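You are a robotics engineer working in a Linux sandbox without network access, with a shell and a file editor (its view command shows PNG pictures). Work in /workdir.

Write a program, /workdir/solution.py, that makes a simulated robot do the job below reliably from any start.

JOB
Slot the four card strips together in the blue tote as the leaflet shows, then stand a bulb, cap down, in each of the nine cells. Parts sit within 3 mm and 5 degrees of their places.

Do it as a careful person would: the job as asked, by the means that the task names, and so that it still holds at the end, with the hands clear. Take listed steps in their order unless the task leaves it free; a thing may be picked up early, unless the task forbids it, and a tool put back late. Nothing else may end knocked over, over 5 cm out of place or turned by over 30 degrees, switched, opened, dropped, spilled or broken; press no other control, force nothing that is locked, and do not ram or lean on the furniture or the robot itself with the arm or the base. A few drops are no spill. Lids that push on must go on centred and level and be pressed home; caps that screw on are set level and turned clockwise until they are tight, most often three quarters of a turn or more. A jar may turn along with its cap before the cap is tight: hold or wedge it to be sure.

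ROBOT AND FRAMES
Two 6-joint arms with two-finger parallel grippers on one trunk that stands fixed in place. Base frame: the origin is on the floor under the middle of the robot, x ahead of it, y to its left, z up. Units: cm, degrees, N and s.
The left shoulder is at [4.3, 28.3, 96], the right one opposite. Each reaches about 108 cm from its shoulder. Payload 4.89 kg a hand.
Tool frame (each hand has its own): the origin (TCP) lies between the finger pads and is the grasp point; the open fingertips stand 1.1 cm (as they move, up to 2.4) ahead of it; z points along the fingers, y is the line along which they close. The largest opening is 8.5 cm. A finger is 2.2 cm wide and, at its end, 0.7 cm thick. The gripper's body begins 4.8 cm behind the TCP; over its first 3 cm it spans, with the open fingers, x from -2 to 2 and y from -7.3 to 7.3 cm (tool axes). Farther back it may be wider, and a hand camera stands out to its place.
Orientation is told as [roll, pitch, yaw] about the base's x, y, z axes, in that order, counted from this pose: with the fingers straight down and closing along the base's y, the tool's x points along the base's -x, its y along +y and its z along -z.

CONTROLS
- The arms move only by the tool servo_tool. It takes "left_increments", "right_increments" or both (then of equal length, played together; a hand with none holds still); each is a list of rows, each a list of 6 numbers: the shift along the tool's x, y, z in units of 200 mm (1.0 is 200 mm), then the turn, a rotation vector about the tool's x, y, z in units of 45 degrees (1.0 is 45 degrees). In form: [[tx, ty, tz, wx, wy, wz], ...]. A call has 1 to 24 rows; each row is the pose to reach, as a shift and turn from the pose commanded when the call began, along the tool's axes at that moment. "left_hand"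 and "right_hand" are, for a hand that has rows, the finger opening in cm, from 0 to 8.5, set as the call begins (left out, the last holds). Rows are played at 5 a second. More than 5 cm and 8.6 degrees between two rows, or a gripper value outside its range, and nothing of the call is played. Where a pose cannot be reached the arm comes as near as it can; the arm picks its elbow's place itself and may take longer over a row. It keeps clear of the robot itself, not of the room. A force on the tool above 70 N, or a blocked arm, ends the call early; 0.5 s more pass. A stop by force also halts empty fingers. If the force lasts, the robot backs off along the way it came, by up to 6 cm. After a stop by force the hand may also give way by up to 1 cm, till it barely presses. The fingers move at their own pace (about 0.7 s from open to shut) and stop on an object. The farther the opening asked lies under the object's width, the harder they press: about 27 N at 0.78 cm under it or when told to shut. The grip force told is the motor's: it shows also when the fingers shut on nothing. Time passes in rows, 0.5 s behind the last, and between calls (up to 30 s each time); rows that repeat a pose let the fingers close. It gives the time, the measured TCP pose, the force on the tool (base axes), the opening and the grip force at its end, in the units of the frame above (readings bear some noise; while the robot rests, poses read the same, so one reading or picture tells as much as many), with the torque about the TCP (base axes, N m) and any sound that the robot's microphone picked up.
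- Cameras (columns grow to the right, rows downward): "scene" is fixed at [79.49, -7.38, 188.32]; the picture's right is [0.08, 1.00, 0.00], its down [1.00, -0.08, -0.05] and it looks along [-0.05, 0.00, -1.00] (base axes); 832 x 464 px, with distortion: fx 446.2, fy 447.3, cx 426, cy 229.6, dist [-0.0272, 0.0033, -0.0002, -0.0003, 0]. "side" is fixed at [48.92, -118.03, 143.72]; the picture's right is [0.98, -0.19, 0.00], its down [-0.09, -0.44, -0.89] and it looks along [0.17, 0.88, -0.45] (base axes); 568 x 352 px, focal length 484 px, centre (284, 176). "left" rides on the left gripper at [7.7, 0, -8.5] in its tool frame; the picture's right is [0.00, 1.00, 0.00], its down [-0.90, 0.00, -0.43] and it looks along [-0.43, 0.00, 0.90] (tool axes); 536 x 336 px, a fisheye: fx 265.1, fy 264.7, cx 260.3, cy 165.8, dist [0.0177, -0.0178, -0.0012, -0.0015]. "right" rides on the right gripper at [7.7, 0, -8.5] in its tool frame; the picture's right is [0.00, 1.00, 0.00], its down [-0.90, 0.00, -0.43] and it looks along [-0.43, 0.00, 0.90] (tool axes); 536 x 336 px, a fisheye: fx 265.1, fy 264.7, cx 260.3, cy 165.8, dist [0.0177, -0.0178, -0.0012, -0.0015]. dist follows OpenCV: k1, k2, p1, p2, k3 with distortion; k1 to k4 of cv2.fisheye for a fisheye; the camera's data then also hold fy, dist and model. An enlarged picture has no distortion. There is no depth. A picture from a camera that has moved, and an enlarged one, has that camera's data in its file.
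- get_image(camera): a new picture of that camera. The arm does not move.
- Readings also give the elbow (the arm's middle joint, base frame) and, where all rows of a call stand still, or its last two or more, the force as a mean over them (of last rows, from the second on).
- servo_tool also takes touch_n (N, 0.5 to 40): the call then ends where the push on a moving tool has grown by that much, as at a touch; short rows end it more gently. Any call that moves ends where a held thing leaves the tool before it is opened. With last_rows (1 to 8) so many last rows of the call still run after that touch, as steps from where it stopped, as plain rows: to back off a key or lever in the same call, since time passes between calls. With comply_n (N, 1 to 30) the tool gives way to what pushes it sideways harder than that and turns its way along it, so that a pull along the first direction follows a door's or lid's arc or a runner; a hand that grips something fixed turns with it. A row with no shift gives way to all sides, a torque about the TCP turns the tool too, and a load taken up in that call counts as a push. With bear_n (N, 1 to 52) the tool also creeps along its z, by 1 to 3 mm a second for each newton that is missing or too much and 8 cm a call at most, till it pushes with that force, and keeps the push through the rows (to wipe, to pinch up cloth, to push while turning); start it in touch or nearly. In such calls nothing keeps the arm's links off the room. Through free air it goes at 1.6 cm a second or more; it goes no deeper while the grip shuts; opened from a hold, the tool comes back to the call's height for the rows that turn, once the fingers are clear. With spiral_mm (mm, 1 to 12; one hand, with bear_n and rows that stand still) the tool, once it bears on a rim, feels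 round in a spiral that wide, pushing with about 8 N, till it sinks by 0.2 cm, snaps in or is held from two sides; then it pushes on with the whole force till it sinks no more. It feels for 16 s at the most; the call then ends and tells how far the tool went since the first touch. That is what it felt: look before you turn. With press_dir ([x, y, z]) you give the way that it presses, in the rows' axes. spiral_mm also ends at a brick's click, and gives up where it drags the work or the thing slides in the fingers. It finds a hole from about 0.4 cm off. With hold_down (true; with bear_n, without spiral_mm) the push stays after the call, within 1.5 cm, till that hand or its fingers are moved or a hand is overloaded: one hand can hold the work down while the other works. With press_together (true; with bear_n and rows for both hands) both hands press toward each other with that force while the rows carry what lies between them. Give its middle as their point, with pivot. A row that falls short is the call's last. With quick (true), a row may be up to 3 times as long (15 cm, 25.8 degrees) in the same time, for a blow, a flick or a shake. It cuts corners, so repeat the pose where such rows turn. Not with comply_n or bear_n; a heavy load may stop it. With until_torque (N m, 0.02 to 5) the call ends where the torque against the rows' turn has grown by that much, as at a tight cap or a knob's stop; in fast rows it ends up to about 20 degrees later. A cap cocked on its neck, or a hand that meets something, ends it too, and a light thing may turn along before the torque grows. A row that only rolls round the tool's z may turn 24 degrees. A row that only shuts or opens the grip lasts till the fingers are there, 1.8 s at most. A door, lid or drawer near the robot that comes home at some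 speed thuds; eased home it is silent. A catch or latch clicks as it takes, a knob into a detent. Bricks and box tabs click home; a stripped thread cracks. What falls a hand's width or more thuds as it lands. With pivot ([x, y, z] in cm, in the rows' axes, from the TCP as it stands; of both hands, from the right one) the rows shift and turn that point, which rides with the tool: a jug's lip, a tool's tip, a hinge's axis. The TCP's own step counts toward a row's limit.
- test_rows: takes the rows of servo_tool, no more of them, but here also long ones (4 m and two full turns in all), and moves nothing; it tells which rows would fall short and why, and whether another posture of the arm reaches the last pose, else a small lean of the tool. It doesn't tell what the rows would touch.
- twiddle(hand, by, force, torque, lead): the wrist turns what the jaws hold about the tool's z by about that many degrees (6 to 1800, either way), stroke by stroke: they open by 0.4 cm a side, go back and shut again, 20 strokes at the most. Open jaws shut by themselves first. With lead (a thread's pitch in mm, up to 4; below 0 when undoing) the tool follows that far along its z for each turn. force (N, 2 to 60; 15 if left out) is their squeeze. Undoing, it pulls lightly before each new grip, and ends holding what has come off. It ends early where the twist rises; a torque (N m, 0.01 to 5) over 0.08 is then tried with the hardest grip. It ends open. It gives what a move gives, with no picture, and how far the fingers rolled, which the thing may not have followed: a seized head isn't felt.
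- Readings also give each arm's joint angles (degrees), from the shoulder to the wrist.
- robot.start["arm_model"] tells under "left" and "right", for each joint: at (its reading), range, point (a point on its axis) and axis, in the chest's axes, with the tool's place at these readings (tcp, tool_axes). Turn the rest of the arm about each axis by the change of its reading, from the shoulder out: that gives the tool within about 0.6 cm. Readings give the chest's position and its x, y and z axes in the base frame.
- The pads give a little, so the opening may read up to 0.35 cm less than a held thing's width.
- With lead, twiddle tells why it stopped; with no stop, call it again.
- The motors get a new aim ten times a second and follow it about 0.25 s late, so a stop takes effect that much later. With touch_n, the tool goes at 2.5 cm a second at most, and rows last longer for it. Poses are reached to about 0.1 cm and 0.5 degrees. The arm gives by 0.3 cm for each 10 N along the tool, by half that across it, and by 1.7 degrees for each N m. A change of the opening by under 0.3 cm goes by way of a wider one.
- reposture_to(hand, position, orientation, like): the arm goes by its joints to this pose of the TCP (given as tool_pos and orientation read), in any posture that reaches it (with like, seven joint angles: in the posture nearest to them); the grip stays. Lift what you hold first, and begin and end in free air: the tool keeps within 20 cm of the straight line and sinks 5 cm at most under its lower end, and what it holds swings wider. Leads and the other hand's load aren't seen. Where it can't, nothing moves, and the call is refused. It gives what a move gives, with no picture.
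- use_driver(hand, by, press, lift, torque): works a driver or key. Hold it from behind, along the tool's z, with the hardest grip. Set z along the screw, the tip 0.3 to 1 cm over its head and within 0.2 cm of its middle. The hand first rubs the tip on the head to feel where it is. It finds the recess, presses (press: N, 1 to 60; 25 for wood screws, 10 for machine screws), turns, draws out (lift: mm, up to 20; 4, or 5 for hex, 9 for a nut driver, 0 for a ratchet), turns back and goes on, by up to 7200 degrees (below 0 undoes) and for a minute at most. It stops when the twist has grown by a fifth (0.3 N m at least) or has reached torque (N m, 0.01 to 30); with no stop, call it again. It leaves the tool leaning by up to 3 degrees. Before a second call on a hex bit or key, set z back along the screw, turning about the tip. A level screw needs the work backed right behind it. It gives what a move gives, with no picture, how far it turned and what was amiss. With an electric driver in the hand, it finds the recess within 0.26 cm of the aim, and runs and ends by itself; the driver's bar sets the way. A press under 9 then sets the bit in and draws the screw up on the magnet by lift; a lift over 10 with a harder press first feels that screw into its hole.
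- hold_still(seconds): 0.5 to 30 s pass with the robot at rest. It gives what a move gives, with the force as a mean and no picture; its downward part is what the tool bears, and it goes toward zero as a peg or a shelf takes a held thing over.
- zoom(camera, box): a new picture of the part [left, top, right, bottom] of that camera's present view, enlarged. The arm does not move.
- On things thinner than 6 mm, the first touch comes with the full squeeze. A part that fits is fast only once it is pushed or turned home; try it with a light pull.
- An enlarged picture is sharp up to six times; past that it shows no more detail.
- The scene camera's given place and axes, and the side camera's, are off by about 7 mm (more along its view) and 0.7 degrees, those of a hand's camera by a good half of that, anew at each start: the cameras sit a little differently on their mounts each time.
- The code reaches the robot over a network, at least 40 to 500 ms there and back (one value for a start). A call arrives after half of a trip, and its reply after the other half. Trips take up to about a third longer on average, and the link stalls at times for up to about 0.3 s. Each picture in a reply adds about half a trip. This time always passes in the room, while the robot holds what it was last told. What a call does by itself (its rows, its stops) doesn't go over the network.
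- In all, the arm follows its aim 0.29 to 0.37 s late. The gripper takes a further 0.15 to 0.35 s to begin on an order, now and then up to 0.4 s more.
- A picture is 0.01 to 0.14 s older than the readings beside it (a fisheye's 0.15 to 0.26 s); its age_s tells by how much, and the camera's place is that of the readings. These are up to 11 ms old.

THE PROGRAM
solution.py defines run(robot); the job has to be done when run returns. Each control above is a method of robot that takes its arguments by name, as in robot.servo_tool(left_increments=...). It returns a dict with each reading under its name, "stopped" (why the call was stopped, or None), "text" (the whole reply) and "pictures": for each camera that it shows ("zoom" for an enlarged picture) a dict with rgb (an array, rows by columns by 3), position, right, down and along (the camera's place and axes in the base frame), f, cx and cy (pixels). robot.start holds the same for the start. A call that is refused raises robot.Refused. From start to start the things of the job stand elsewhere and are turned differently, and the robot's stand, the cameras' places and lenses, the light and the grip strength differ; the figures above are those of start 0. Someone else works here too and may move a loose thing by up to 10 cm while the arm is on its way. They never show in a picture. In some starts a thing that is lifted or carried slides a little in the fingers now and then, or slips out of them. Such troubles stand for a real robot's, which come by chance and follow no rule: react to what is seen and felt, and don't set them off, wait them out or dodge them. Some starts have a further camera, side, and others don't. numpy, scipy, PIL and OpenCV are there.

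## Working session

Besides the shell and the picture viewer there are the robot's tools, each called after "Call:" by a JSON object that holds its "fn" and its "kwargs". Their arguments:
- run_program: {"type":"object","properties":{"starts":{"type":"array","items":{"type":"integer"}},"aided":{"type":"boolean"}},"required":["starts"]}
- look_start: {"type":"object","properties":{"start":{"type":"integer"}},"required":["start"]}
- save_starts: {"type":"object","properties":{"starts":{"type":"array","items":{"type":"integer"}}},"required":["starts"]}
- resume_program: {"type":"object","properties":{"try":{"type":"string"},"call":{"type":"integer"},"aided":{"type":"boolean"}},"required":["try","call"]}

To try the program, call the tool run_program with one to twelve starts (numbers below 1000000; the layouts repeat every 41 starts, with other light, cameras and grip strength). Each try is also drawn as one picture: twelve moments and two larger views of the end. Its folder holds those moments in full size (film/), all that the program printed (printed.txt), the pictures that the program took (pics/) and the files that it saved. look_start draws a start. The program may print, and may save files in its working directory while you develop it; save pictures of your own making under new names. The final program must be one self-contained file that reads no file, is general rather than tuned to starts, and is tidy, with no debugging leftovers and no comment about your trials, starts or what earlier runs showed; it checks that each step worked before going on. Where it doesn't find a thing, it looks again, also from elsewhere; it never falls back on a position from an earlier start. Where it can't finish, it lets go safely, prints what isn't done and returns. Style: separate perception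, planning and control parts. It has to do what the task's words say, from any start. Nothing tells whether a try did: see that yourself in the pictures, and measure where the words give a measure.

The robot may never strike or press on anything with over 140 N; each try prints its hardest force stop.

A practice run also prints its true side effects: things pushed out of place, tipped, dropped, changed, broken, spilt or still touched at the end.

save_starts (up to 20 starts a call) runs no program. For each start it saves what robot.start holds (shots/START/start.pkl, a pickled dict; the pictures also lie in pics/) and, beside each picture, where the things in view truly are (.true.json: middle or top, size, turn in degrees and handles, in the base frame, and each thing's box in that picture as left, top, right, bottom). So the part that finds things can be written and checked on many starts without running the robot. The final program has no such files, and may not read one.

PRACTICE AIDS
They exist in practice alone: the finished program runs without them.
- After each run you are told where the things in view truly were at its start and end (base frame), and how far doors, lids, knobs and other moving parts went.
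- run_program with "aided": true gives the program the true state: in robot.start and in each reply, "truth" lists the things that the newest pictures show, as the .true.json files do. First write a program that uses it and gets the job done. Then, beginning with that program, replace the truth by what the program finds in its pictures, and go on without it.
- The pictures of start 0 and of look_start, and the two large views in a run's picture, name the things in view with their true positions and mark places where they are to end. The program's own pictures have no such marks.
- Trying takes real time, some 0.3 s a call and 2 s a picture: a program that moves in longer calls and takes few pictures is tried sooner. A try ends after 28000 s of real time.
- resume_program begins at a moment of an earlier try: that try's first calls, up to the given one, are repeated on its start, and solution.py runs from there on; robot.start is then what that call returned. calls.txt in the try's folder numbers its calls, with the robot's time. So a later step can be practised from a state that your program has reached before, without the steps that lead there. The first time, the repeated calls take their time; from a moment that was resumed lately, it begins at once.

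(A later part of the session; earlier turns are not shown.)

Call:
{"fn": "run_program", "kwargs": {"starts": [106,107,108,109,110,111,112,113,114,115,116,117]}}

```text
start 106: the program ran to its end; ended at 912 s after 367 calls; force stops 0; side effects: none; picture: runs/023_start106/film.png
truly, at the start (base frame, cm): divider tote middle [88.5, 11.1, 76.8], turned -78.0 degrees; white partition strip middle [81.2, 48.2, 78.1], turned 0.0 degrees; brown partition strip middle [81.2, 43.2, 78.1], turned 0.0 degrees; white partition strip middle [81.2, 38.2, 78.1], turned 0.0 degrees; brown partition strip middle [81.2, 33.2, 78.1], turned 0.0 degrees; pearl bulb middle [95.5, -12.5, 79.0], turned -90.0 degrees; pearl bulb middle [85.2, -45.4, 76.0], turned -14.0 degrees; pearl bulb middle [92.6, -39.3, 78.4], turned -113.0 degrees; pearl bulb middle [106.1, -26.3, 78.4], turned 104.0 degrees; pearl bulb middle [72.3, -35.9, 78.4], turned 84.0 degrees; pearl bulb middle [72.5, -14.5, 78.4], turned -107.0 degrees; pearl bulb middle [68.4, -2.7, 78.4], turned -123.0 degrees; pearl bulb middle [87.3, -8.6, 76.3], turned -57.0 degrees; pearl bulb middle [77.9, -36.6, 76.0], turned -9.0 degrees; bulb carrier middle [87.5, -20.5, 75.4], turned -90.0 degrees; strip holder middle [81.2, 40.7, 75.3], turned -90.0 degrees
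truly, at the end (base frame, cm): divider tote middle [88.9, 11.1, 76.8], turned -78.0 degrees; white partition strip middle [85.3, 10.3, 77.7], turned -78.0 degrees; brown partition strip middle [88.0, 15.0, 77.7], turned 12.0 degrees; white partition strip middle [92.5, 11.9, 77.7], turned -78.0 degrees; brown partition strip middle [89.7, 7.2, 77.7], turned 12.0 degrees; pearl bulb middle [94.4, 20.5, 78.8], turned -81.0 degrees; pearl bulb middle [97.8, 4.8, 78.8], turned 49.0 degrees; pearl bulb middle [90.5, 3.2, 78.8], turned 23.0 degrees; pearl bulb middle [87.1, 19.0, 78.8], turned 144.0 degrees; pearl bulb middle [79.9, 17.2, 78.8], turned -120.0 degrees; pearl bulb middle [88.9, 11.1, 78.8], turned -81.0 degrees; pearl bulb middle [96.1, 12.7, 78.8], turned -58.0 degrees; pearl bulb middle [83.3, 1.7, 78.8], turned -64.0 degrees; pearl bulb middle [81.6, 9.4, 78.8], turned -179.0 degrees
Done: four strips and nine bulbs are in the tote.

start 107: the program ran to its end; ended at 990 s after 405 calls; force stops 0; side effects: none; picture: runs/023_start107/film.png
truly, at the start (base frame, cm): divider tote middle [68.9, 1.2, 76.8], turned 95.0 degrees; white partition strip middle [70.1, 35.3, 78.1], turned -20.0 degrees; brown partition strip middle [68.4, 30.6, 78.1], turned -20.0 degrees; white partition strip middle [66.7, 25.9, 78.1], turned -20.0 degrees; brown partition strip middle [65.0, 21.2, 78.1], turned -20.0 degrees; pearl bulb middle [85.8, -21.2, 78.4], turned -94.0 degrees; pearl bulb middle [85.1, -40.1, 78.4], turned 52.0 degrees; pearl bulb middle [71.6, -31.6, 79.0], turned -5.0 degrees; pearl bulb middle [51.1, -8.2, 78.4], turned -117.0 degrees; pearl bulb middle [72.7, -46.4, 78.4], turned 112.0 degrees; pearl bulb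 middle [81.4, -17.5, 76.2], turned -53.0 degrees; pearl bulb middle [50.8, -24.2, 78.4], turned 14.0 degrees; pearl bulb middle [50.9, -42.8, 78.4], turned 32.0 degrees; pearl bulb middle [64.8, -46.0, 78.4], turned -9.0 degrees; strip holder middle [67.5, 28.3, 75.3], turned -110.0 degrees; bulb carrier middle [67.5, -30.5, 75.4], turned -90.0 degrees
truly, at the end (base frame, cm): divider tote middle [69.0, 1.1, 76.8], turned 95.0 degrees; white partition strip middle [72.7, 1.4, 77.7], turned -85.0 degrees; brown partition strip middle [69.4, -2.8, 77.7], turned 5.0 degrees; white partition strip middle [65.3, 0.8, 77.7], turned -85.0 degrees; brown partition strip middle [68.6, 5.1, 77.7], turned 5.0 degrees; pearl bulb middle [75.7, 9.7, 78.8], turned -132.0 degrees; pearl bulb middle [76.3, 1.8, 78.8], turned -165.0 degrees; pearl bulb middle [77.1, -6.2, 78.8], turned 28.0 degrees; pearl bulb middle [61.0, 8.4, 78.8], turned 30.0 degrees; pearl bulb middle [68.2, 9.1, 78.8], turned -35.0 degrees; pearl bulb middle [62.3, -7.5, 78.8], turned -78.0 degrees; pearl bulb middle [69.7, -6.8, 78.8], turned 177.0 degrees; pearl bulb middle [61.6, 0.4, 78.8], turned -101.0 degrees; pearl bulb middle [69.0, 1.1, 78.8], turned 138.0 degrees
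Setback: a tray is no longer in its place.
Setback: a tray is no longer in its place.
Setback: a tray is no longer in its place.
Done: four strips and nine bulbs are in the tote.

start 108: the program ran to its end; ended at 987 s after 376 calls; force stops 0; side effects: none; picture: runs/023_start108/film.png
truly, at the start (base frame, cm): divider tote middle [86.4, 15.7, 76.8], turned -83.0 degrees; white partition strip middle [84.6, 51.3, 78.1], turned 10.0 degrees; brown partition strip middle [85.5, 46.4, 78.1], turned 10.0 degrees; white partition strip middle [86.4, 41.5, 78.1], turned 10.0 degrees; brown partition strip middle [87.2, 36.6, 78.1], turned 10.0 degrees; pearl bulb middle [65.4, 0.1, 78.4], turned 91.0 degrees; pearl bulb middle [108.1, -17.2, 78.4], turned 146.0 degrees; pearl bulb middle [91.0, -23.9, 79.0], turned -15.0 degrees; pearl bulb middle [82.7, -8.0, 79.0], turned 22.0 degrees; pearl bulb middle [77.7, -18.6, 79.0], turned -2.0 degrees; pearl bulb middle [104.7, -25.6, 78.4], turned -97.0 degrees; pearl bulb middle [68.1, 17.1, 78.4], turned -134.0 degrees; pearl bulb middle [66.2, -17.0, 78.4], turned -133.0 degrees; pearl bulb middle [71.8, -32.8, 76.0], turned -44.0 degrees; bulb carrier middle [82.9, -16.0, 75.4], turned -89.0 degrees
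truly, at the end (base frame, cm): divider tote middle [86.5, 15.8, 76.8], turned -83.0 degrees; white partition strip middle [90.1, 16.3, 77.7], turned -83.0 degrees; brown partition strip middle [87.0, 11.8, 77.7], turned 7.0 degrees; white partition strip middle [82.8, 15.4, 77.7], turned -83.0 degrees; brown partition strip middle [86.0, 19.8, 77.7], turned 7.0 degrees; pearl bulb middle [79.1, 14.9, 78.8], turned -89.0 degrees; pearl bulb middle [94.9, 8.7, 78.8], turned 156.0 degrees; pearl bulb middle [87.5, 7.9, 78.8], turned 5.0 degrees; pearl bulb middle [93.8, 16.7, 78.8], turned -14.0 degrees; pearl bulb middle [85.5, 23.8, 78.8], turned -123.0 degrees; pearl bulb middle [78.2, 22.8, 78.8], turned -68.0 degrees; pearl bulb middle [92.8, 24.6, 78.8], turned -89.0 degrees; pearl bulb middle [80.2, 6.9, 78.8], turned 126.0 degrees; pearl bulb middle [86.5, 15.9, 78.8], turned 61.0 degrees
Setback: the left hand lost what it held.
Done: four strips and nine bulbs are in the tote.

start 109: the program ran to its end; ended at 828 s after 343 calls; force stops 0; side effects: none; picture: runs/023_start109/film.png
truly, at the start (base frame, cm): divider tote middle [81.3, 3.5, 76.8], turned 1.0 degrees; white partition strip middle [75.3, 34.5, 78.1], turned 16.0 degrees; brown partition strip middle [76.7, 29.7, 78.1], turned 16.0 degrees; white partition strip middle [78.0, 24.9, 78.1], turned 16.0 degrees; brown partition strip middle [79.3, 20.0, 78.1], turned 16.0 degrees; pearl bulb middle [86.2, -25.9, 79.0], turned -120.0 degrees; pearl bulb middle [99.2, -23.4, 78.4], turned 171.0 degrees; pearl bulb middle [84.4, -39.1, 79.0], turned 6.0 degrees; pearl bulb middle [65.2, -24.8, 76.0], turned -94.0 degrees; pearl bulb middle [82.3, -47.5, 78.4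], turned 69.0 degrees; pearl bulb middle [103.1, -47.7, 78.4], turned -3.0 degrees; pearl bulb middle [65.8, -32.9, 76.0], turned 87.0 degrees; pearl bulb middle [64.5, -40.7, 78.4], turned 80.0 degrees; pearl bulb middle [102.0, -36.0, 78.4], turned -158.0 degrees; bulb carrier middle [81.0, -30.5, 75.4], turned -89.0 degrees; strip holder middle [77.3, 27.3, 75.3], turned -74.0 degrees
truly, at the end (base frame, cm): divider tote middle [81.3, 3.7, 76.8], turned 1.0 degrees; white partition strip middle [81.2, 0.0, 77.7], turned 0.0 degrees; brown partition strip middle [85.2, 3.7, 77.7], turned -89.0 degrees; white partition strip middle [81.2, 7.4, 77.7], turned 0.0 degrees; brown partition strip middle [77.3, 3.7, 77.7], turned 90.0 degrees; pearl bulb middle [81.2, 3.7, 78.8], turned -171.0 degrees; pearl bulb middle [89.3, -3.5, 78.8], turned -116.0 degrees; pearl bulb middle [73.3, 11.0, 78.8], turned 59.0 degrees; pearl bulb middle [89.1, 11.3, 78.8], turned 14.0 degrees; pearl bulb middle [81.3, -3.6, 78.8], turned -64.0 degrees; pearl bulb middle [89.3, 3.8, 78.8], turned 100.0 degrees; pearl bulb middle [73.4, -3.9, 78.8], turned -162.0 degrees; pearl bulb middle [73.4, 3.6, 78.8], turned 28.0 degrees; pearl bulb middle [81.2, 11.1, 78.8], turned -70.0 degrees
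Done: four strips and nine bulbs are in the tote.

start 110: the program ran to its end; ended at 718 s after 330 calls; force stops 0; side effects: none; picture: runs/023_start110/film.png
truly, at the start (base frame, cm): divider tote middle [65.6, 8.9, 76.8], turned -81.0 degrees; white partition strip middle [70.2, 48.9, 78.1], turned -10.0 degrees; brown partition strip middle [69.3, 44.0, 78.1], turned -10.0 degrees; white partition strip middle [68.4, 39.1, 78.1], turned -10.0 degrees; brown partition strip middle [67.5, 34.2, 78.1], turned -10.0 degrees; pearl bulb middle [81.5, -24.3, 79.0], turned -6.0 degrees; pearl bulb middle [91.4, -23.7, 78.4], turned -30.0 degrees; pearl bulb middle [55.2, -31.4, 78.4], turned 145.0 degrees; pearl bulb middle [56.4, -19.3, 78.4], turned -77.0 degrees; pearl bulb middle [85.2, -2.7, 78.4], turned -31.0 degrees; pearl bulb middle [69.6, -22.7, 79.0], turned -43.0 degrees; pearl bulb middle [81.6, -41.1, 78.4], turned -143.0 degrees; pearl bulb middle [86.4, -10.8, 78.4], turned 88.0 degrees; pearl bulb middle [72.6, -38.0, 78.4], turned 47.0 degrees; bulb carrier middle [72.5, -20.5, 75.4], turned -90.0 degrees; strip holder middle [68.8, 41.6, 75.3], turned -100.0 degrees
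truly, at the end (base frame, cm): divider tote middle [65.8, 8.9, 76.8], turned -81.0 degrees; white partition strip middle [69.4, 9.5, 77.7], turned -81.0 degrees; brown partition strip middle [66.4, 5.0, 77.7], turned 9.0 degrees; white partition strip middle [62.2, 8.4, 77.7], turned -81.0 degrees; brown partition strip middle [65.2, 12.9, 77.7], turned 9.0 degrees; pearl bulb middle [64.5, 16.7, 78.8], turned -36.0 degrees; pearl bulb middle [73.1, 10.2, 78.8], turned -8.0 degrees; pearl bulb middle [59.8, -0.1, 78.8], turned 116.0 degrees; pearl bulb middle [58.6, 7.7, 78.8], turned -25.0 degrees; pearl bulb middle [71.9, 18.1, 78.8], turned 75.0 degrees; pearl bulb middle [67.2, 1.0, 78.8], turned -35.0 degrees; pearl bulb middle [65.8, 9.0, 78.8], turned -146.0 degrees; pearl bulb middle [74.3, 2.1, 78.8], turned -60.0 degrees; pearl bulb middle [57.3, 15.6, 78.8], turned -162.0 degrees
Setback: the fingers did not get hold.
Done: four strips and nine bulbs are in the tote.

start 111: the program ran to its end; ended at 1047 s after 380 calls; force stops 0; side effects: none; picture: runs/023_start111/film.png
truly, at the start (base frame, cm): divider tote middle [87.5, 12.7, 76.8], turned 84.0 degrees; white partition strip middle [81.6, 46.7, 78.1], turned 1.0 degrees; brown partition strip middle [81.6, 41.7, 78.1], turned 1.0 degrees; white partition strip middle [81.7, 36.7, 78.1], turned 1.0 degrees; brown partition strip middle [81.8, 31.7, 78.1], turned 1.0 degrees; pearl bulb middle [88.1, -17.7, 79.0], turned 93.0 degrees; pearl bulb middle [83.6, -38.7, 78.4], turned 109.0 degrees; pearl bulb middle [90.0, -7.9, 78.4], turned 126.0 degrees; pearl bulb middle [66.4, -16.6, 78.4], turned 19.0 degrees; pearl bulb middle [65.7, -4.5, 78.4], turned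 144.0 degrees; pearl bulb middle [100.1, -36.8, 78.4], turned -56.0 degrees; pearl bulb middle [106.3, -16.9, 78.4], turned -20.0 degrees; pearl bulb middle [66.8, 9.1, 78.4], turned 82.0 degrees; pearl bulb middle [67.1, -36.2, 78.4], turned 138.0 degrees; strip holder middle [81.7, 39.2, 75.3], turned -89.0 degrees; bulb carrier middle [82.5, -20.5, 75.4], turned -90.0 degrees
truly, at the end (base frame, cm): divider tote middle [87.4, 12.7, 76.8], turned 84.0 degrees; white partition strip middle [83.7, 13.2, 77.7], turned -96.0 degrees; brown partition strip middle [87.0, 8.8, 77.7], turned -6.0 degrees; white partition strip middle [91.1, 12.3, 77.7], turned -96.0 degrees; brown partition strip middle [87.8, 16.7, 77.7], turned -6.0 degrees; pearl bulb middle [95.7, 19.9, 78.8], turned 114.0 degrees; pearl bulb middle [86.6, 4.8, 78.8], turned -140.0 degrees; pearl bulb middle [79.2, 5.6, 78.8], turned 17.0 degrees; pearl bulb middle [87.5, 12.8, 78.8], turned -25.0 degrees; pearl bulb middle [88.2, 20.6, 78.8], turned -131.0 degrees; pearl bulb middle [80.9, 21.5, 78.8], turned 41.0 degrees; pearl bulb middle [93.8, 4.0, 78.8], turned -3.0 degrees; pearl bulb middle [94.7, 11.9, 78.8], turned 93.0 degrees; pearl bulb middle [80.1, 13.5, 78.8], turned -71.0 degrees
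Setback: the fingers did not get hold.
Setback: the bulb did not stay where it was put.
Done: four strips and nine bulbs are in the tote.

start 112: the program ran to its end; ended at 866 s after 334 calls; force stops 0; side effects: none; picture: runs/023_start112/film.png
truly, at the start (base frame, cm): divider tote middle [74.0, 15.2, 76.8], turned -178.0 degrees; white partition strip middle [69.0, 51.5, 78.1], turned -7.0 degrees; brown partition strip middle [68.4, 46.6, 78.1], turned -7.0 degrees; white partition strip middle [67.8, 41.6, 78.1], turned -7.0 degrees; brown partition strip middle [67.2, 36.7, 78.1], turned -7.0 degrees; pearl bulb middle [65.4, -30.8, 78.4], turned -171.0 degrees; pearl bulb middle [56.4, 4.3, 78.4], turned 105.0 degrees; pearl bulb middle [55.1, -5.4, 78.4], turned -141.0 degrees; pearl bulb middle [55.7, 17.7, 78.4], turned -39.0 degrees; pearl bulb middle [89.5, -13.2, 78.4], turned -87.0 degrees; pearl bulb middle [87.0, -1.6, 78.4], turned 165.0 degrees; pearl bulb middle [78.5, -2.7, 78.4], turned -61.0 degrees; pearl bulb middle [76.2, -35.4, 78.4], turned 74.0 degrees; pearl bulb middle [56.8, -25.9, 78.4], turned -137.0 degrees; strip holder middle [68.1, 44.1, 75.3], turned -97.0 degrees; bulb carrier middle [72.5, -15.5, 75.4], turned -90.0 degrees
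truly, at the end (base frame, cm): divider tote middle [74.3, 15.2, 76.8], turned -177.0 degrees; white partition strip middle [74.4, 11.5, 77.7], turned 3.0 degrees; brown partition strip middle [78.3, 15.4, 77.7], turned -87.0 degrees; white partition strip middle [74.1, 18.9, 77.7], turned 3.0 degrees; brown partition strip middle [70.3, 15.0, 77.7], turned -87.0 degrees; pearl bulb middle [66.3, 14.9, 78.8], turned -162.0 degrees; pearl bulb middle [66.0, 22.1, 78.8], turned -15.0 degrees; pearl bulb middle [74.6, 7.9, 78.8], turned 175.0 degrees; pearl bulb middle [82.5, 8.2, 78.8], turned 87.0 degrees; pearl bulb middle [82.2, 15.5, 78.8], turned -12.0 degrees; pearl bulb middle [81.8, 23.0, 78.8], turned 171.0 degrees; pearl bulb middle [74.0, 22.6, 78.8], turned -47.0 degrees; pearl bulb middle [74.3, 15.1, 78.8], turned -156.0 degrees; pearl bulb middle [66.5, 7.5, 78.8], turned -103.0 degrees
Setback: the thing to be taken is no longer in its place.
Done: four strips and nine bulbs are in the tote.

start 113: the program ran to its end; ended at 705 s after 317 calls; force stops 0; side effects: none; picture: runs/023_start113/film.png
truly, at the start (base frame, cm): divider tote middle [83.6, -0.6, 76.8], turned -87.0 degrees; white partition strip middle [97.6, 36.6, 78.1], turned -35.0 degrees; brown partition strip middle [94.8, 32.5, 78.1], turned -35.0 degrees; white partition strip middle [91.9, 28.5, 78.1], turned -35.0 degrees; brown partition strip middle [89.0, 24.4, 78.1], turned -35.0 degrees; pearl bulb middle [105.6, -37.3, 78.4], turned 110.0 degrees; pearl bulb middle [88.0, -32.8, 79.0], turned -16.0 degrees; pearl bulb middle [66.5, -40.7, 78.4], turned 108.0 degrees; pearl bulb middle [86.0, -22.1, 79.0], turned -3.0 degrees; pearl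 bulb middle [65.5, -29.8, 78.4], turned 165.0 degrees; pearl bulb middle [97.5, -24.8, 78.4], turned -4.0 degrees; pearl bulb middle [65.6, -10.3, 78.4], turned -115.0 degrees; pearl bulb middle [82.3, -47.2, 76.0], turned 169.0 degrees; pearl bulb middle [74.1, -25.9, 79.0], turned 2.0 degrees; bulb carrier middle [82.5, -30.5, 75.4], turned -90.0 degrees; strip holder middle [93.3, 30.5, 75.3], turned -125.0 degrees
truly, at the end (base frame, cm): divider tote middle [83.7, -0.6, 76.8], turned -87.0 degrees; white partition strip middle [87.5, -0.4, 77.7], turned -87.0 degrees; brown partition strip middle [84.0, -4.5, 77.7], turned 3.0 degrees; white partition strip middle [80.1, -0.8, 77.7], turned -87.0 degrees; brown partition strip middle [83.5, 3.5, 77.7], turned 3.0 degrees; pearl bulb middle [91.1, -0.1, 78.8], turned 170.0 degrees; pearl bulb middle [83.2, 7.4, 78.8], turned 135.0 degrees; pearl bulb middle [76.8, -8.9, 78.8], turned -112.0 degrees; pearl bulb middle [83.7, -0.6, 78.8], turned 19.0 degrees; pearl bulb middle [76.4, -1.0, 78.8], turned 22.0 degrees; pearl bulb middle [91.5, -8.0, 78.8], turned 48.0 degrees; pearl bulb middle [84.1, -8.6, 78.8], turned -104.0 degrees; pearl bulb middle [90.6, 7.8, 78.8], turned -58.0 degrees; pearl bulb middle [75.9, 7.0, 78.8], turned 29.0 degrees
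Done: four strips and nine bulbs are in the tote.

start 114: the program ran to its end; ended at 1194 s after 568 calls; force stops 0; side effects: none; picture: runs/023_start114/film.png
truly, at the start (base frame, cm): divider tote middle [66.3, -5.5, 76.8], turned -119.0 degrees; white partition strip middle [76.6, 30.6, 78.1], turned 8.0 degrees; brown partition strip middle [77.3, 25.6, 78.1], turned 8.0 degrees; white partition strip middle [78.0, 20.7, 78.1], turned 8.0 degrees; brown partition strip middle [78.8, 15.7, 78.1], turned 8.0 degrees; pearl bulb middle [88.9, -30.8, 76.0], turned -56.0 degrees; pearl bulb middle [80.5, -38.8, 79.0], turned 164.0 degrees; pearl bulb middle [91.9, -45.6, 78.4], turned 129.0 degrees; pearl bulb middle [87.7, -13.9, 78.4], turned 143.0 degrees; pearl bulb middle [84.0, -54.6, 78.4], turned 31.0 degrees; pearl bulb middle [74.4, -57.2, 78.4], turned 163.0 degrees; pearl bulb middle [63.5, -54.1, 78.4], turned 160.0 degrees; pearl bulb middle [56.8, -33.2, 76.0], turned 82.0 degrees; pearl bulb middle [69.0, -38.2, 79.0], turned 86.0 degrees; bulb carrier middle [72.5, -35.5, 75.4], turned -90.0 degrees; strip holder middle [77.7, 23.1, 75.3], turned -82.0 degrees
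truly, at the end (base frame, cm): divider tote middle [65.1, -3.9, 76.8], turned -122.0 degrees; white partition strip middle [68.3, -5.8, 77.7], turned 58.0 degrees; brown partition strip middle [63.0, -7.3, 77.7], turned -31.0 degrees; white partition strip middle [61.9, -2.0, 77.7], turned 59.0 degrees; brown partition strip middle [67.1, -0.5, 77.7], turned -31.0 degrees; pearl bulb middle [51.6, -23.7, 76.0], turned -146.0 degrees; pearl bulb middle [65.2, -4.0, 78.8], turned -18.0 degrees; pearl bulb middle [71.4, -7.9, 78.8], turned -125.0 degrees; pearl bulb middle [69.3, 2.8, 78.8], turned -101.0 degrees; pearl bulb middle [63.0, 6.7, 78.8], turned -44.0 degrees; pearl bulb middle [67.6, -14.4, 78.8], turned -96.0 degrees; pearl bulb middle [60.9, -10.8, 78.8], turned 169.0 degrees; pearl bulb middle [75.2, -0.8, 78.8], turned -30.0 degrees; pearl bulb middle [58.8, -0.1, 78.8], turned 144.0 degrees
Setback: the fingers did not get hold.
Setback: no clear way for the right arm.
Setback: a tray is no longer in its place.
Setback: the tote was not found.
Setback: the tote was not found.
Setback: the tote was not found.
Setback: the tote was not found.
Setback: the tote was not found.
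Setback: the tote was not found.
Setback: the tote was not found.
Setback: the tote was not found.
Setback: the tote was not found.
Setback: the tote was not found.
Setback: the tote was not found.
Setback: the tote was not found.
Setback: the tote was not found.
Setback: the tote was not found.
Not done: 1 cells to fill.

start 115: the program ran to its end; ended at 871 s after 339 calls; force stops 0; side effects: none; picture: runs/023_start115/film.png
truly, at the start (base frame, cm): divider tote middle [84.8, 2.5, 76.8], turned -82.0 degrees; white partition strip middle [81.8, 43.4, 78.1], turned 31.0 degrees; brown partition strip middle [84.4, 39.1, 78.1], turned 31.0 degrees; white partition strip middle [87.0, 34.8, 78.1], turned 31.0 degrees; brown partition strip middle [89.5, 30.5, 78.1], turned 31.0 degrees; pearl bulb middle [92.0, -16.7, 79.0], turned -92.0 degrees; pearl bulb middle [66.3, -19.4, 78.4], turned -168.0 degrees; pearl bulb middle [81.7, -28.6, 79.0], turned -169.0 degrees; pearl bulb middle [83.1, -20.1, 79.0], turned 180.0 degrees; pearl bulb middle [87.2, -42.1, 78.4], turned -45.0 degrees; pearl bulb middle [68.0, -34.2, 78.4], turned 110.0 degrees; pearl bulb middle [110.9, -17.1, 78.4], turned 21.0 degrees; pearl bulb middle [66.2, -11.2, 78.4], turned 145.0 degrees; pearl bulb middle [77.7, -48.8, 78.4], turned -38.0 degrees; strip holder middle [85.7, 36.9, 75.3], turned -59.0 degrees; bulb carrier middle [83.8, -24.4, 75.4], turned -92.0 degrees
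truly, at the end (base frame, cm): divider tote middle [84.8, 2.7, 76.8], turned -82.0 degrees; white partition strip middle [88.5, 3.2, 77.7], turned -82.0 degrees; brown partition strip middle [85.4, -1.2, 77.7], turned 8.0 degrees; white partition strip middle [81.1, 2.2, 77.7], turned 98.0 degrees; brown partition strip middle [84.2, 6.7, 77.7], turned 8.0 degrees; pearl bulb middle [90.8, 11.7, 78.8], turned -140.0 degrees; pearl bulb middle [76.3, 9.5, 78.8], turned -17.0 degrees; pearl bulb middle [83.6, 10.7, 78.8], turned -13.0 degrees; pearl bulb middle [93.3, -4.1, 78.8], turned -23.0 degrees; pearl bulb middle [92.2, 3.8, 78.8], turned 91.0 degrees; pearl bulb middle [77.5, 1.6, 78.8], turned 132.0 degrees; pearl bulb middle [78.7, -6.3, 78.8], turned 51.0 degrees; pearl bulb middle [86.0, -5.2, 78.8], turned 85.0 degrees; pearl bulb middle [84.9, 2.7, 78.8], turned 98.0 degrees
Setback: the thing to be taken is no longer in its place.
Setback: the bulb did not stay where it was put.
Done: four strips and nine bulbs are in the tote.

start 116: the program ran to its end; ended at 893 s after 349 calls; force stops 0; side effects: none; picture: runs/023_start116/film.png
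truly, at the start (base frame, cm): divider tote middle [80.9, -2.8, 76.8], turned -173.0 degrees; white partition strip middle [85.0, 33.9, 78.1], turned 8.0 degrees; brown partition strip middle [85.8, 28.9, 78.1], turned 8.0 degrees; white partition strip middle [86.5, 24.0, 78.1], turned 8.0 degrees; brown partition strip middle [87.2, 19.0, 78.1], turned 8.0 degrees; pearl bulb middle [93.1, -20.8, 78.4], turned -30.0 degrees; pearl bulb middle [66.7, -49.8, 78.4], turned 134.0 degrees; pearl bulb middle [84.9, -20.2, 76.0], turned -175.0 degrees; pearl bulb middle [101.7, -45.7, 78.4], turned 98.0 degrees; pearl bulb middle [95.4, -56.5, 78.4], turned -178.0 degrees; pearl bulb middle [98.9, -33.3, 76.0], turned 84.0 degrees; pearl bulb middle [76.5, -20.5, 78.4], turned -86.0 degrees; pearl bulb middle [85.5, -50.7, 78.4], turned -68.0 degrees; pearl bulb middle [94.7, -50.0, 78.4], turned -2.0 degrees; strip holder middle [86.1, 26.5, 75.3], turned -82.0 degrees
truly, at the end (base frame, cm): divider tote middle [80.9, -2.7, 76.8], turned -174.0 degrees; white partition strip middle [81.3, -6.3, 77.7], turned 7.0 degrees; brown partition strip middle [84.9, -2.2, 77.7], turned -84.0 degrees; white partition strip middle [80.4, 0.9, 77.7], turned 6.0 degrees; brown partition strip middle [76.9, -3.1, 77.7], turned -84.0 degrees; pearl bulb middle [89.7, -9.1, 78.8], turned 8.0 degrees; pearl bulb middle [72.1, 3.8, 78.8], turned -167.0 degrees; pearl bulb middle [73.8, -11.0, 78.8], turned 168.0 degrees; pearl bulb middle [88.0, 5.6, 78.8], turned 167.0 degrees; pearl bulb middle [88.8, -1.7, 78.8], turned -39.0 degrees; pearl bulb middle [73.0, -3.5, 78.8], turned 29.0 degrees; pearl bulb middle [81.8, -10.0, 78.8], turned 58.0 degrees; pearl bulb middle [80.9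, -2.6, 78.8], turned -108.0 degrees; pearl bulb middle [80.0, 4.7, 78.8], turned 138.0 degrees
Done: four strips and nine bulbs are in the tote.

start 117: the program ran to its end; ended at 1118 s after 472 calls; force stops 0; side effects: none; picture: runs/023_start117/film.png
truly, at the start (base frame, cm): divider tote middle [78.7, 6.6, 76.8], turned -104.0 degrees; white partition strip middle [77.0, 43.6, 78.1], turned -27.0 degrees; brown partition strip middle [74.7, 39.2, 78.1], turned -27.0 degrees; white partition strip middle [72.4, 34.7, 78.1], turned -27.0 degrees; brown partition strip middle [70.1, 30.3, 78.1], turned -27.0 degrees; pearl bulb middle [95.5, -27.3, 78.4], turned 39.0 degrees; pearl bulb middle [92.5, -17.7, 78.4], turned -36.0 degrees; pearl bulb middle [85.5, -33.5, 79.0], turned -16.0 degrees; pearl bulb middle [76.9, -11.2, 76.2], turned -138.0 degrees; pearl bulb middle [77.5, -25.5, 79.0], turned 58.0 degrees; pearl bulb middle [104.7, -32.7, 78.4], turned -133.0 degrees; pearl bulb middle [63.0, -13.4, 78.4], turned 147.0 degrees; pearl bulb middle [60.5, -22.7, 78.4], turned 95.0 degrees; pearl bulb middle [78.4, -45.2, 78.4], turned -172.0 degrees; strip holder middle [73.6, 37.0, 75.3], turned -117.0 degrees; bulb carrier middle [77.5, -25.5, 75.4], turned -90.0 degrees
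truly, at the end (base frame, cm): divider tote middle [78.8, 6.7, 76.8], turned -104.0 degrees; white partition strip middle [82.5, 5.9, 77.7], turned -104.0 degrees; brown partition strip middle [77.9, 2.9, 77.7], turned -14.0 degrees; white partition strip middle [75.3, 7.6, 77.7], turned -104.0 degrees; brown partition strip middle [79.8, 10.7, 77.7], turned -14.0 degrees; pearl bulb middle [80.7, 14.5, 78.8], turned 134.0 degrees; pearl bulb middle [86.0, 5.1, 78.8], turned 53.0 degrees; pearl bulb middle [73.5, 16.2, 78.8], turned 77.0 degrees; pearl bulb middle [69.7, 0.7, 78.8], turned 28.0 degrees; pearl bulb middle [78.7, 6.7, 78.8], turned 57.0 degrees; pearl bulb middle [87.8, 12.7, 78.8], turned -118.0 degrees; pearl bulb middle [71.7, 8.5, 78.8], turned 91.0 degrees; pearl bulb middle [76.9, -1.0, 78.8], turned 4.0 degrees; pearl bulb middle [84.1, -2.7, 78.8], turned 131.0 degrees
Setback: the left hand lost what it held.
Done: four strips and nine bulbs are in the tote.
```

```bash
cd /workdir; md5sum solution.py dev/final_v1.py; ls runs/023_start114; cat runs/023_start114/printed.txt; grep -n "" runs/023_start114/calls.txt | tail -120 | cut -c1-200
```

```text
0ecfe65b8787612b9f6bcba078676ca0  solution.py
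0ecfe65b8787612b9f6bcba078676ca0  dev/final_v1.py
calls.txt
film
film.png
pics
printed.txt
solution.py
Setback: the fingers did not get hold.
Setback: no clear way for the right arm.
Setback: a tray is no longer in its place.
Setback: the tote was not found.
Setback: the tote was not found.
Setback: the tote was not found.
Setback: the tote was not found.
Setback: the tote was not found.
Setback: the tote was not found.
Setback: the tote was not found.
Setback: the tote was not found.
Setback: the tote was not found.
Setback: the tote was not found.
Setback: the tote was not found.
Setback: the tote was not found.
Setback: the tote was not found.
Setback: the tote was not found.
Not done: 1 cells to fill.
449:449 967.3 s servo_tool
450:450 967.4 s get_image
451:451 972.4 s servo_tool
452:452 972.5 s get_image
453:453 972.9 s get_image
454:454 976.7 s servo_tool
455:455 976.8 s get_image
456:456 979.3 s servo_tool
457:457 979.4 s get_image
458:458 982.5 s servo_tool
459:459 982.6 s get_image
460:460 985.5 s servo_tool
461:461 985.6 s get_image
462:462 990.1 s servo_tool
463:463 994.1 s servo_tool
464:464 994.2 s get_image
465:465 998.9 s servo_tool
466:466 999.0 s get_image
467:467 1002.5 s servo_tool
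468:468 1002.6 s get_image
469:469 1003.0 s get_image
470:470 1007.0 s servo_tool
471:471 1007.1 s get_image
472:472 1009.6 s servo_tool
473:473 1009.7 s get_image
474:474 1012.3 s servo_tool
475:475 1012.4 s get_image
476:476 1014.9 s servo_tool
477:477 1015.0 s get_image
478:478 1019.5 s servo_tool
479:479 1023.6 s servo_tool
480:480 1023.7 s get_image
481:481 1029.2 s servo_tool
482:482 1029.3 s get_image
483:483 1034.0 s servo_tool
484:484 1034.1 s get_image
485:485 1034.5 s get_image
486:486 1037.9 s servo_tool
487:487 1038.0 s get_image
488:488 1040.5 s servo_tool
489:489 1040.6 s get_image
490:490 1043.7 s servo_tool
491:491 1043.8 s get_image
492:492 1047.2 s servo_tool
493:493 1051.0 s servo_tool
494:494 1051.1 s get_image
495:495 1054.7 s servo_tool
496:496 1057.8 s servo_tool
497:497 1057.9 s get_image
498:498 1062.8 s servo_tool
499:499 1062.9 s get_image
500:500 1066.8 s servo_tool
501:501 1066.9 s get_image
502:502 1067.2 s get_image
503:503 1070.5 s servo_tool
504:504 1070.6 s get_image
505:505 1073.0 s servo_tool
506:506 1073.2 s get_image
507:507 1076.2 s servo_tool
508:508 1076.3 s get_image
509:509 1079.0 s servo_tool
510:510 1079.1 s get_image
511:511 1083.6 s servo_tool
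512:512 1086.9 s servo_tool
513:513 1087.0 s get_image
514:514 1091.7 s servo_tool
515:515 1091.8 s get_image
516:516 1095.9 s servo_tool
517:517 1096.0 s get_image
518:518 1096.4 s get_image
519:519 1099.8 s servo_tool
520:520 1099.9 s get_image
521:521 1103.7 s servo_tool
522:522 1103.8 s get_image
523:523 1107.3 s servo_tool
524:524 1107.4 s get_image
525:525 1109.9 s servo_tool
526:526 1110.0 s get_image
527:527 1114.5 s servo_tool
528:528 1118.5 s servo_tool
529:529 1118.6 s get_image
530:530 1123.3 s servo_tool
531:531 1123.4 s get_image
532:532 1127.5 s servo_tool
533:533 1127.6 s get_image
534:534 1128.0 s get_image
535:535 1131.6 s servo_tool
536:536 1131.7 s get_image
537:537 1134.0 s servo_tool
538:538 1134.1 s get_image
539:539 1136.6 s servo_tool
540:540 1136.7 s get_image
541:541 1139.2 s servo_tool
542:542 1139.3 s get_image
543:543 1143.1 s servo_tool
544:544 1146.2 s servo_tool
545:545 1146.3 s get_image
546:546 1151.1 s servo_tool
547:547 1151.2 s get_image
548:548 1155.1 s servo_tool
549:549 1155.2 s get_image
550:550 1155.5 s get_image
551:551 1159.2 s servo_tool
552:552 1159.2 s get_image
553:553 1161.8 s servo_tool
554:554 1161.8 s get_image
555:555 1164.3 s servo_tool
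556:556 1164.5 s get_image
557:557 1168.6 s servo_tool
558:558 1168.7 s get_image
559:559 1172.8 s servo_tool
560:560 1172.8 s get_image
561:561 1177.2 s servo_tool
562:562 1177.3 s get_image
563:563 1180.5 s servo_tool
564:564 1184.5 s servo_tool
565:565 1185.5 s servo_tool
566:566 1187.7 s servo_tool
567:567 1190.6 s servo_tool
568:568 1194.1 s servo_tool
```

View /workdir/runs/023_start114/film.png

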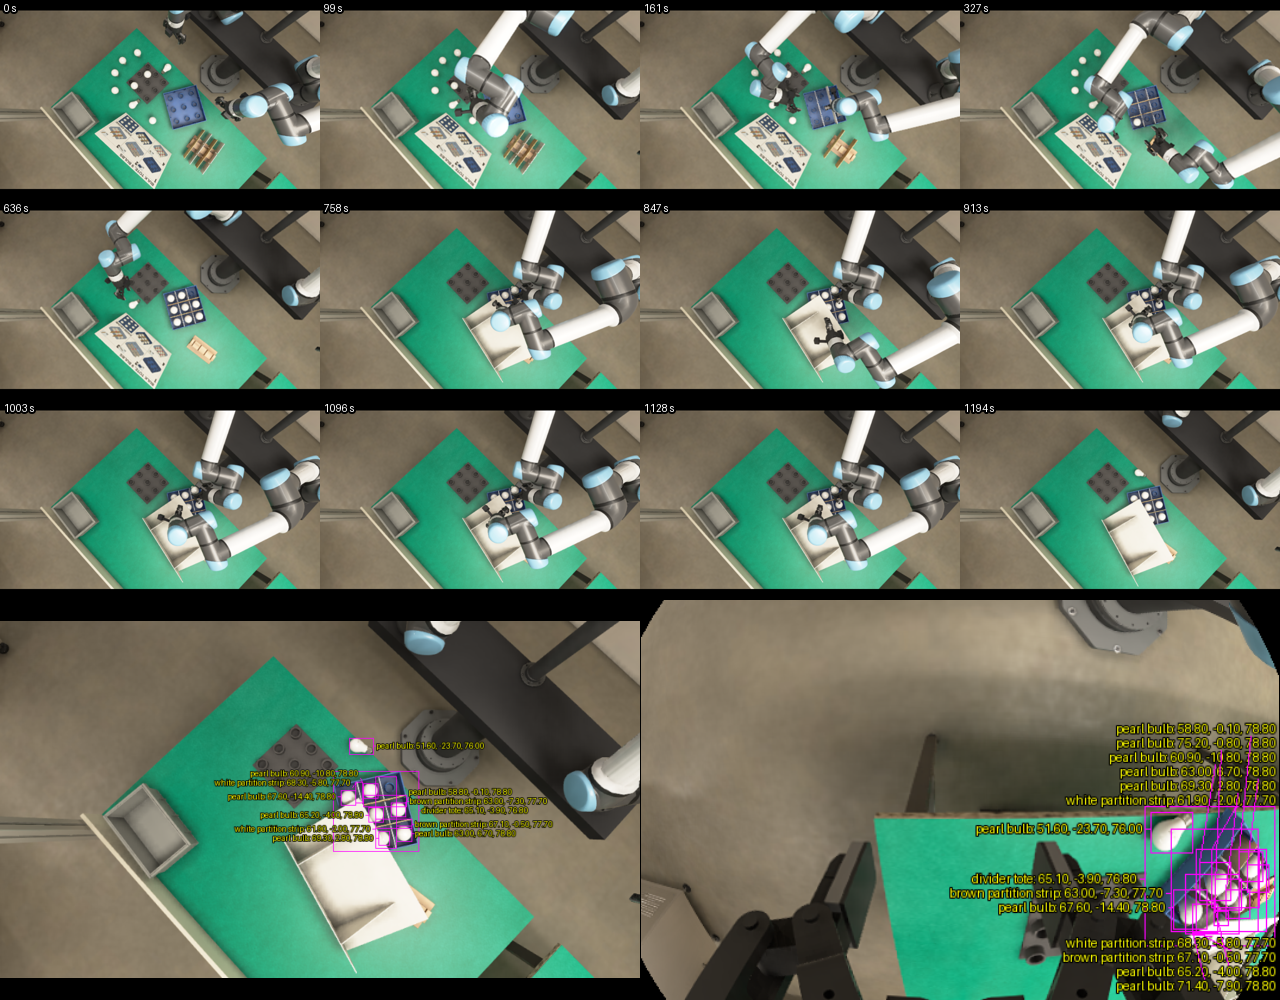

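```bash
cd /workdir; awk '$2>620 && $2<770' runs/023_start114/calls.txt | tr '\n' ';' | cut -c1-3000; echo; ls runs/023_start114/film; ls runs/023_start114/pics | wc -l; ls runs/023_start114/pics | sed -n '1,400p' | grep -v json | tr '\n' ' ' | cut -c1-3000
```

```text
284 622.6 s servo_tool;285 624.2 s servo_tool;286 627.2 s servo_tool;287 627.3 s get_image;288 631.4 s servo_tool;289 631.5 s get_image;290 636.2 s servo_tool;291 641.4 s servo_tool;292 641.5 s get_image;293 642.7 s servo_tool;294 645.8 s servo_tool;295 647.1 s servo_tool;296 648.5 s servo_tool;297 650.6 s servo_tool;298 652.4 s servo_tool;299 656.1 s servo_tool;300 656.2 s get_image;301 657.6 s servo_tool;302 661.6 s servo_tool;303 661.7 s get_image;304 665.8 s servo_tool;305 665.9 s get_image;306 669.5 s servo_tool;307 669.6 s get_image;308 673.7 s servo_tool;309 673.8 s get_image;310 685.5 s servo_tool;311 685.6 s get_image;312 689.5 s servo_tool;313 689.6 s get_image;314 693.0 s servo_tool;315 696.8 s servo_tool;316 696.9 s get_image;317 698.4 s servo_tool;318 701.3 s servo_tool;319 702.6 s servo_tool;320 704.1 s servo_tool;321 711.4 s servo_tool;322 711.5 s get_image;323 716.2 s servo_tool;324 716.3 s get_image;325 720.4 s servo_tool;326 720.5 s get_image;327 724.8 s servo_tool;328 730.0 s servo_tool;329 735.9 s servo_tool;330 736.0 s get_image;331 736.2 s get_image;332 738.9 s servo_tool;333 739.0 s get_image;334 749.8 s servo_tool;335 749.9 s get_image;336 754.4 s servo_tool;337 754.5 s get_image;338 757.9 s servo_tool;339 758.0 s get_image;340 758.3 s get_image;341 762.4 s servo_tool;342 762.5 s get_image;343 765.2 s servo_tool;344 765.3 s get_image;345 768.6 s servo_tool;346 768.7 s get_image;

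00_0s.png
01_99s.png
02_161s.png
03_327s.png
04_636s.png
05_758s.png
06_847s.png
07_913s.png
08_1003s.png
09_1096s.png
10_1128s.png
11_1194s.png
416
000_left.png 000_right.png 000_scene.png 000_side.png 004_scene.png 006_left.png 009_left.png 012_left.png 016_right.png 018_right.png 022_right.png 026_left.png 029_left.png 033_left.png 035_left.png 039_right.png 042_right.png 046_left.png 058_right.png 059_left.png 069_right.png 070_left.png 073_left.png 080_right.png 082_left.png 084_right.png 085_left.png 095_right.png 096_left.png 099_left.png 109_right.png 110_left.png 119_right.png 120_left.png 124_left.png 130_right.png 131_left.png 140_right.png 141_left.png 144_right.png 146_right.png 150_right.png 159_left.png 160_right.png 162_left.png 170_right.png 174_right.png 183_left.png 184_right.png 191_right.png 195_right.png 202_left.png 203_right.png 211_right.png 214_right.png 223_left.png 224_right.png 232_right.png 235_right.png 244_left.png 245_right.png 252_right.png 255_right.png 263_left.png 264_right.png 272_right.png 275_right.png 282_left.png 283_right.png 291_right.png 294_right.png 302_left.png 303_right.png 314_left.png 315_right.png 317_left.png 325_right.png 329_right.png 331_right.png 335_right.png 343_scene.png 346_right.png 348_right.png 350_right.png 352_right.png 354_right.png 356_right.png 360_right.png 366_scene.png 368_left.png 370_left.png 374_left.png 375_right.png 377_left.png 380_scene.png 382_left.png 384_left.png 385_scene.png 387_left.png 389_left.png 391_left.png 393_left.png 396_scene.png 398_left.png 400_left.png 401_scene.png 403_left.png 405_left.png 407_left.png 409_left.png 412_scene.png 414_left.png 416_left.png 417_scene.png 419_left.png 421_left.png 423_left.png 425_left.png 428_scene.png 430_left.png 432_left.png 433_scene.png 435_left.png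 437_left.png 439_left.png 441_left.png 444_scene.png 446_left.png 448_left.png 449_scene.png 451_left.png 453_left.png 455_left.png 458_left.png 461_scene.png 463_left.png 465_left.png 466_scene.png 468_left.png 470_left.png 472_left.png 474_left.png 477_scene.png 479_left.png 481_left.png 482_scene.png 484_left.png 486_left.png 488_left.png 490_left.png 493_scene.png 495_left.png 497_left.png 498_scene.png 500_left.png 502_left.png 504_left.png 506_left.png 509_scene.png 511_left.png 513_left.png 514_scene.png 516_left.png 518_left.png 520_left.png 522_left.png 525_scene.png 527_left.png 529_left.png 530_scene.png 532_left.png 534_left.png 536_left.png 539_left.png 542_scene.png 544_left.png 546_left.png 547_scene.png 549_left.png 551_left.png 553_left.png 555_left.png 558_scene.png 560_left.png 562_left.png 563_scene.png 565_left.png 567_left.png 569_left.png 571_left.png 574_scene.png 576_left.png 578_left.png 579_scene.png 581_left.png 583_left.png 585_left.png 587_left.png 590_scene.png 592_left.png 
```

```bash
cd /workdir; wc -l src/*.py; cat src/j_job.py
```

```text
   177 src/a_geometry.py
   367 src/b_models.py
   179 src/c_views.py
   422 src/d_finding.py
   227 src/e_reach.py
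   447 src/f_plans.py
   219 src/g_control.py
   135 src/h_survey.py
   194 src/i_handling.py
   116 src/j_job.py
  2483 total
# ======================================================================================
# The job
# ======================================================================================

class Job:
    MOST_STEPS, MOST_SETBACKS, MOST_NUDGES, MOST_PUT_TRIES = 100, 16, 10, 3

    def __init__(self, robot):
        self.world = World()
        self.rig = Rig(robot, self.world)
        self.scout, self.handler = Scout(self.rig), Handler(self.rig)
        self.inspected = self.searched_again = False
        self.nudges, self.put_tries = [], 0

    def step(self):
        """Do the next thing that the state of the world calls for."""
        world, rig = self.world, self.rig
        loaded = [arm for arm in rig.arms.values() if arm.load]
        self.inspected, self.put_tries = False, self.put_tries if loaded else 0
        if not world.surveyed or not world.left_to_do():
            self.scout.survey()
            self.inspected = True
        elif loaded:
            self.put(loaded[0])
        elif rig.heard_fall():
            world.surveyed = False
        elif world.open_grooves():
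            self.take_strip(world.open_grooves()[0][0])
        else:
            self.take_bulb()

    def put(self, arm):
        """Put a load where it belongs. One that keeps giving trouble is set down, to be taken afresh."""
        self.put_tries += 1
        if self.put_tries > self.MOST_PUT_TRIES:
            self.put_tries, self.world.surveyed = 0, False
            self.handler.set_down(arm)
        elif isinstance(arm.load, Bulb):
            self.handler.put_bulb(arm)
        elif plan_strip_put(arm.hand, arm.load, arm.aim, self.world):
            self.handler.put_strip(arm)
        else:
            self.handler.hand_over(arm)

    def take_strip(self, colour):
        """A stray strip comes first, as it may lie on the others or in their way."""
        world, aims = self.world, self.rig.aims()
        self.searched_again = bool(world.missing_strips()) and not self.searched_again
        if self.searched_again:
            raise Setback('a strip is missing')
        strips = [strip for strip in world.strips if strip.colour == colour]
        strays = [strip for strip in strips if strip.stray]
        take = plan_strip_take(strays or strips, aims, world)
        for strip in strays or strips:
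            take = take or plan_strip_rescue(strip, aims, world)
        if take:
            self.handler.take(take)
            return
        nudge = plan_nudge(strays[0], world, self.nudges) if strays and len(self.nudges) < self.MOST_NUDGES else None
        if nudge is None:
            raise Setback(f'no {colour} strip can be taken')
        self.nudges.append((place(strays[0].pose), nudge.way))
        self.handler.nudge(nudge)
        world.surveyed = False

    def take_bulb(self):
        take = plan_next_bulb(self.rig.aims(), self.world)
        if take is None:
            raise Setback('no bulb can be taken')
        if take.thing.sure:
            self.handler.take(take)
        else:
            self.scout.look_closer(take.thing)

    def withdraw(self):
        """Lift both hands clear of whatever they are at."""
        self.world.surveyed = False
        for arm in self.rig.arms.values():
            if place(arm.aim)[2] < TABLE + 14:
                if arm.load is None:
                    arm.draw_back(4, step=1.0)
                arm.move(raised(arm.hand, arm.aim, TABLE + (19 if arm.load else 15)), step=1.5)

    def work(self):
        """Go on until a last look finds all in place. After any trouble, be it a step that failed or
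        pictures that nothing can be made of, draw back and look at everything anew."""
        setbacks, troubled = 0, False
        for _ in range(self.MOST_STEPS):
            try:
                if troubled:
                    troubled = False
                    self.withdraw()
                self.step()
            except (Setback, ValueError, IndexError) as setback:
                print(f'Setback: {setback}.')
                setbacks, troubled = setbacks + 1, True
            if setbacks > self.MOST_SETBACKS or (self.inspected and not self.world.left_to_do()):
                return

    def finish(self):
        """Let go of whatever is still held, and take both hands off the table."""
        for arm in self.rig.arms.values():
            try:
                if arm.load:
                    self.handler.set_down(arm)
                self.rig.park(arm)
            except Setback as setback:
                print(f'Setback: {setback}.')


def run(robot):
    job = Job(robot)
    job.work()
    job.finish()
    left = job.world.left_to_do()
    print(f'Not done: {left}.' if left else 'Done: four strips and nine bulbs are in the tote.')
```

```bash
cd /workdir; cat > dev/mont.py <<'E'
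import sys, cv2, numpy as np, json
run=sys.argv[1]; names=sys.argv[2:]
ims=[]
for n in names:
    im=cv2.imread(f'/workdir/runs/{run}/pics/{n}.png')
    im=cv2.resize(im,(536,336))
    j=json.load(open(f'/workdir/runs/{run}/pics/{n}.json'))
    cv2.putText(im,n+' '+str(np.round(j.get('position',[0]),0)),(5,15),0,0.5,(0,255,255),1)
    ims.append(im)
while len(ims)%3: ims.append(np.zeros_like(ims[0]))
cv2.imwrite('/workdir/view/m.png',np.vstack([np.hstack(ims[i:i+3]) for i in range(0,len(ims),3)]))
E
python3 dev/mont.py 023_start114 302_left 303_right 314_left 315_right 317_left 325_right 329_right 331_right 335_right 343_scene 346_right 348_right 350_right 352_right 354_right
```

```text
(no output)
```

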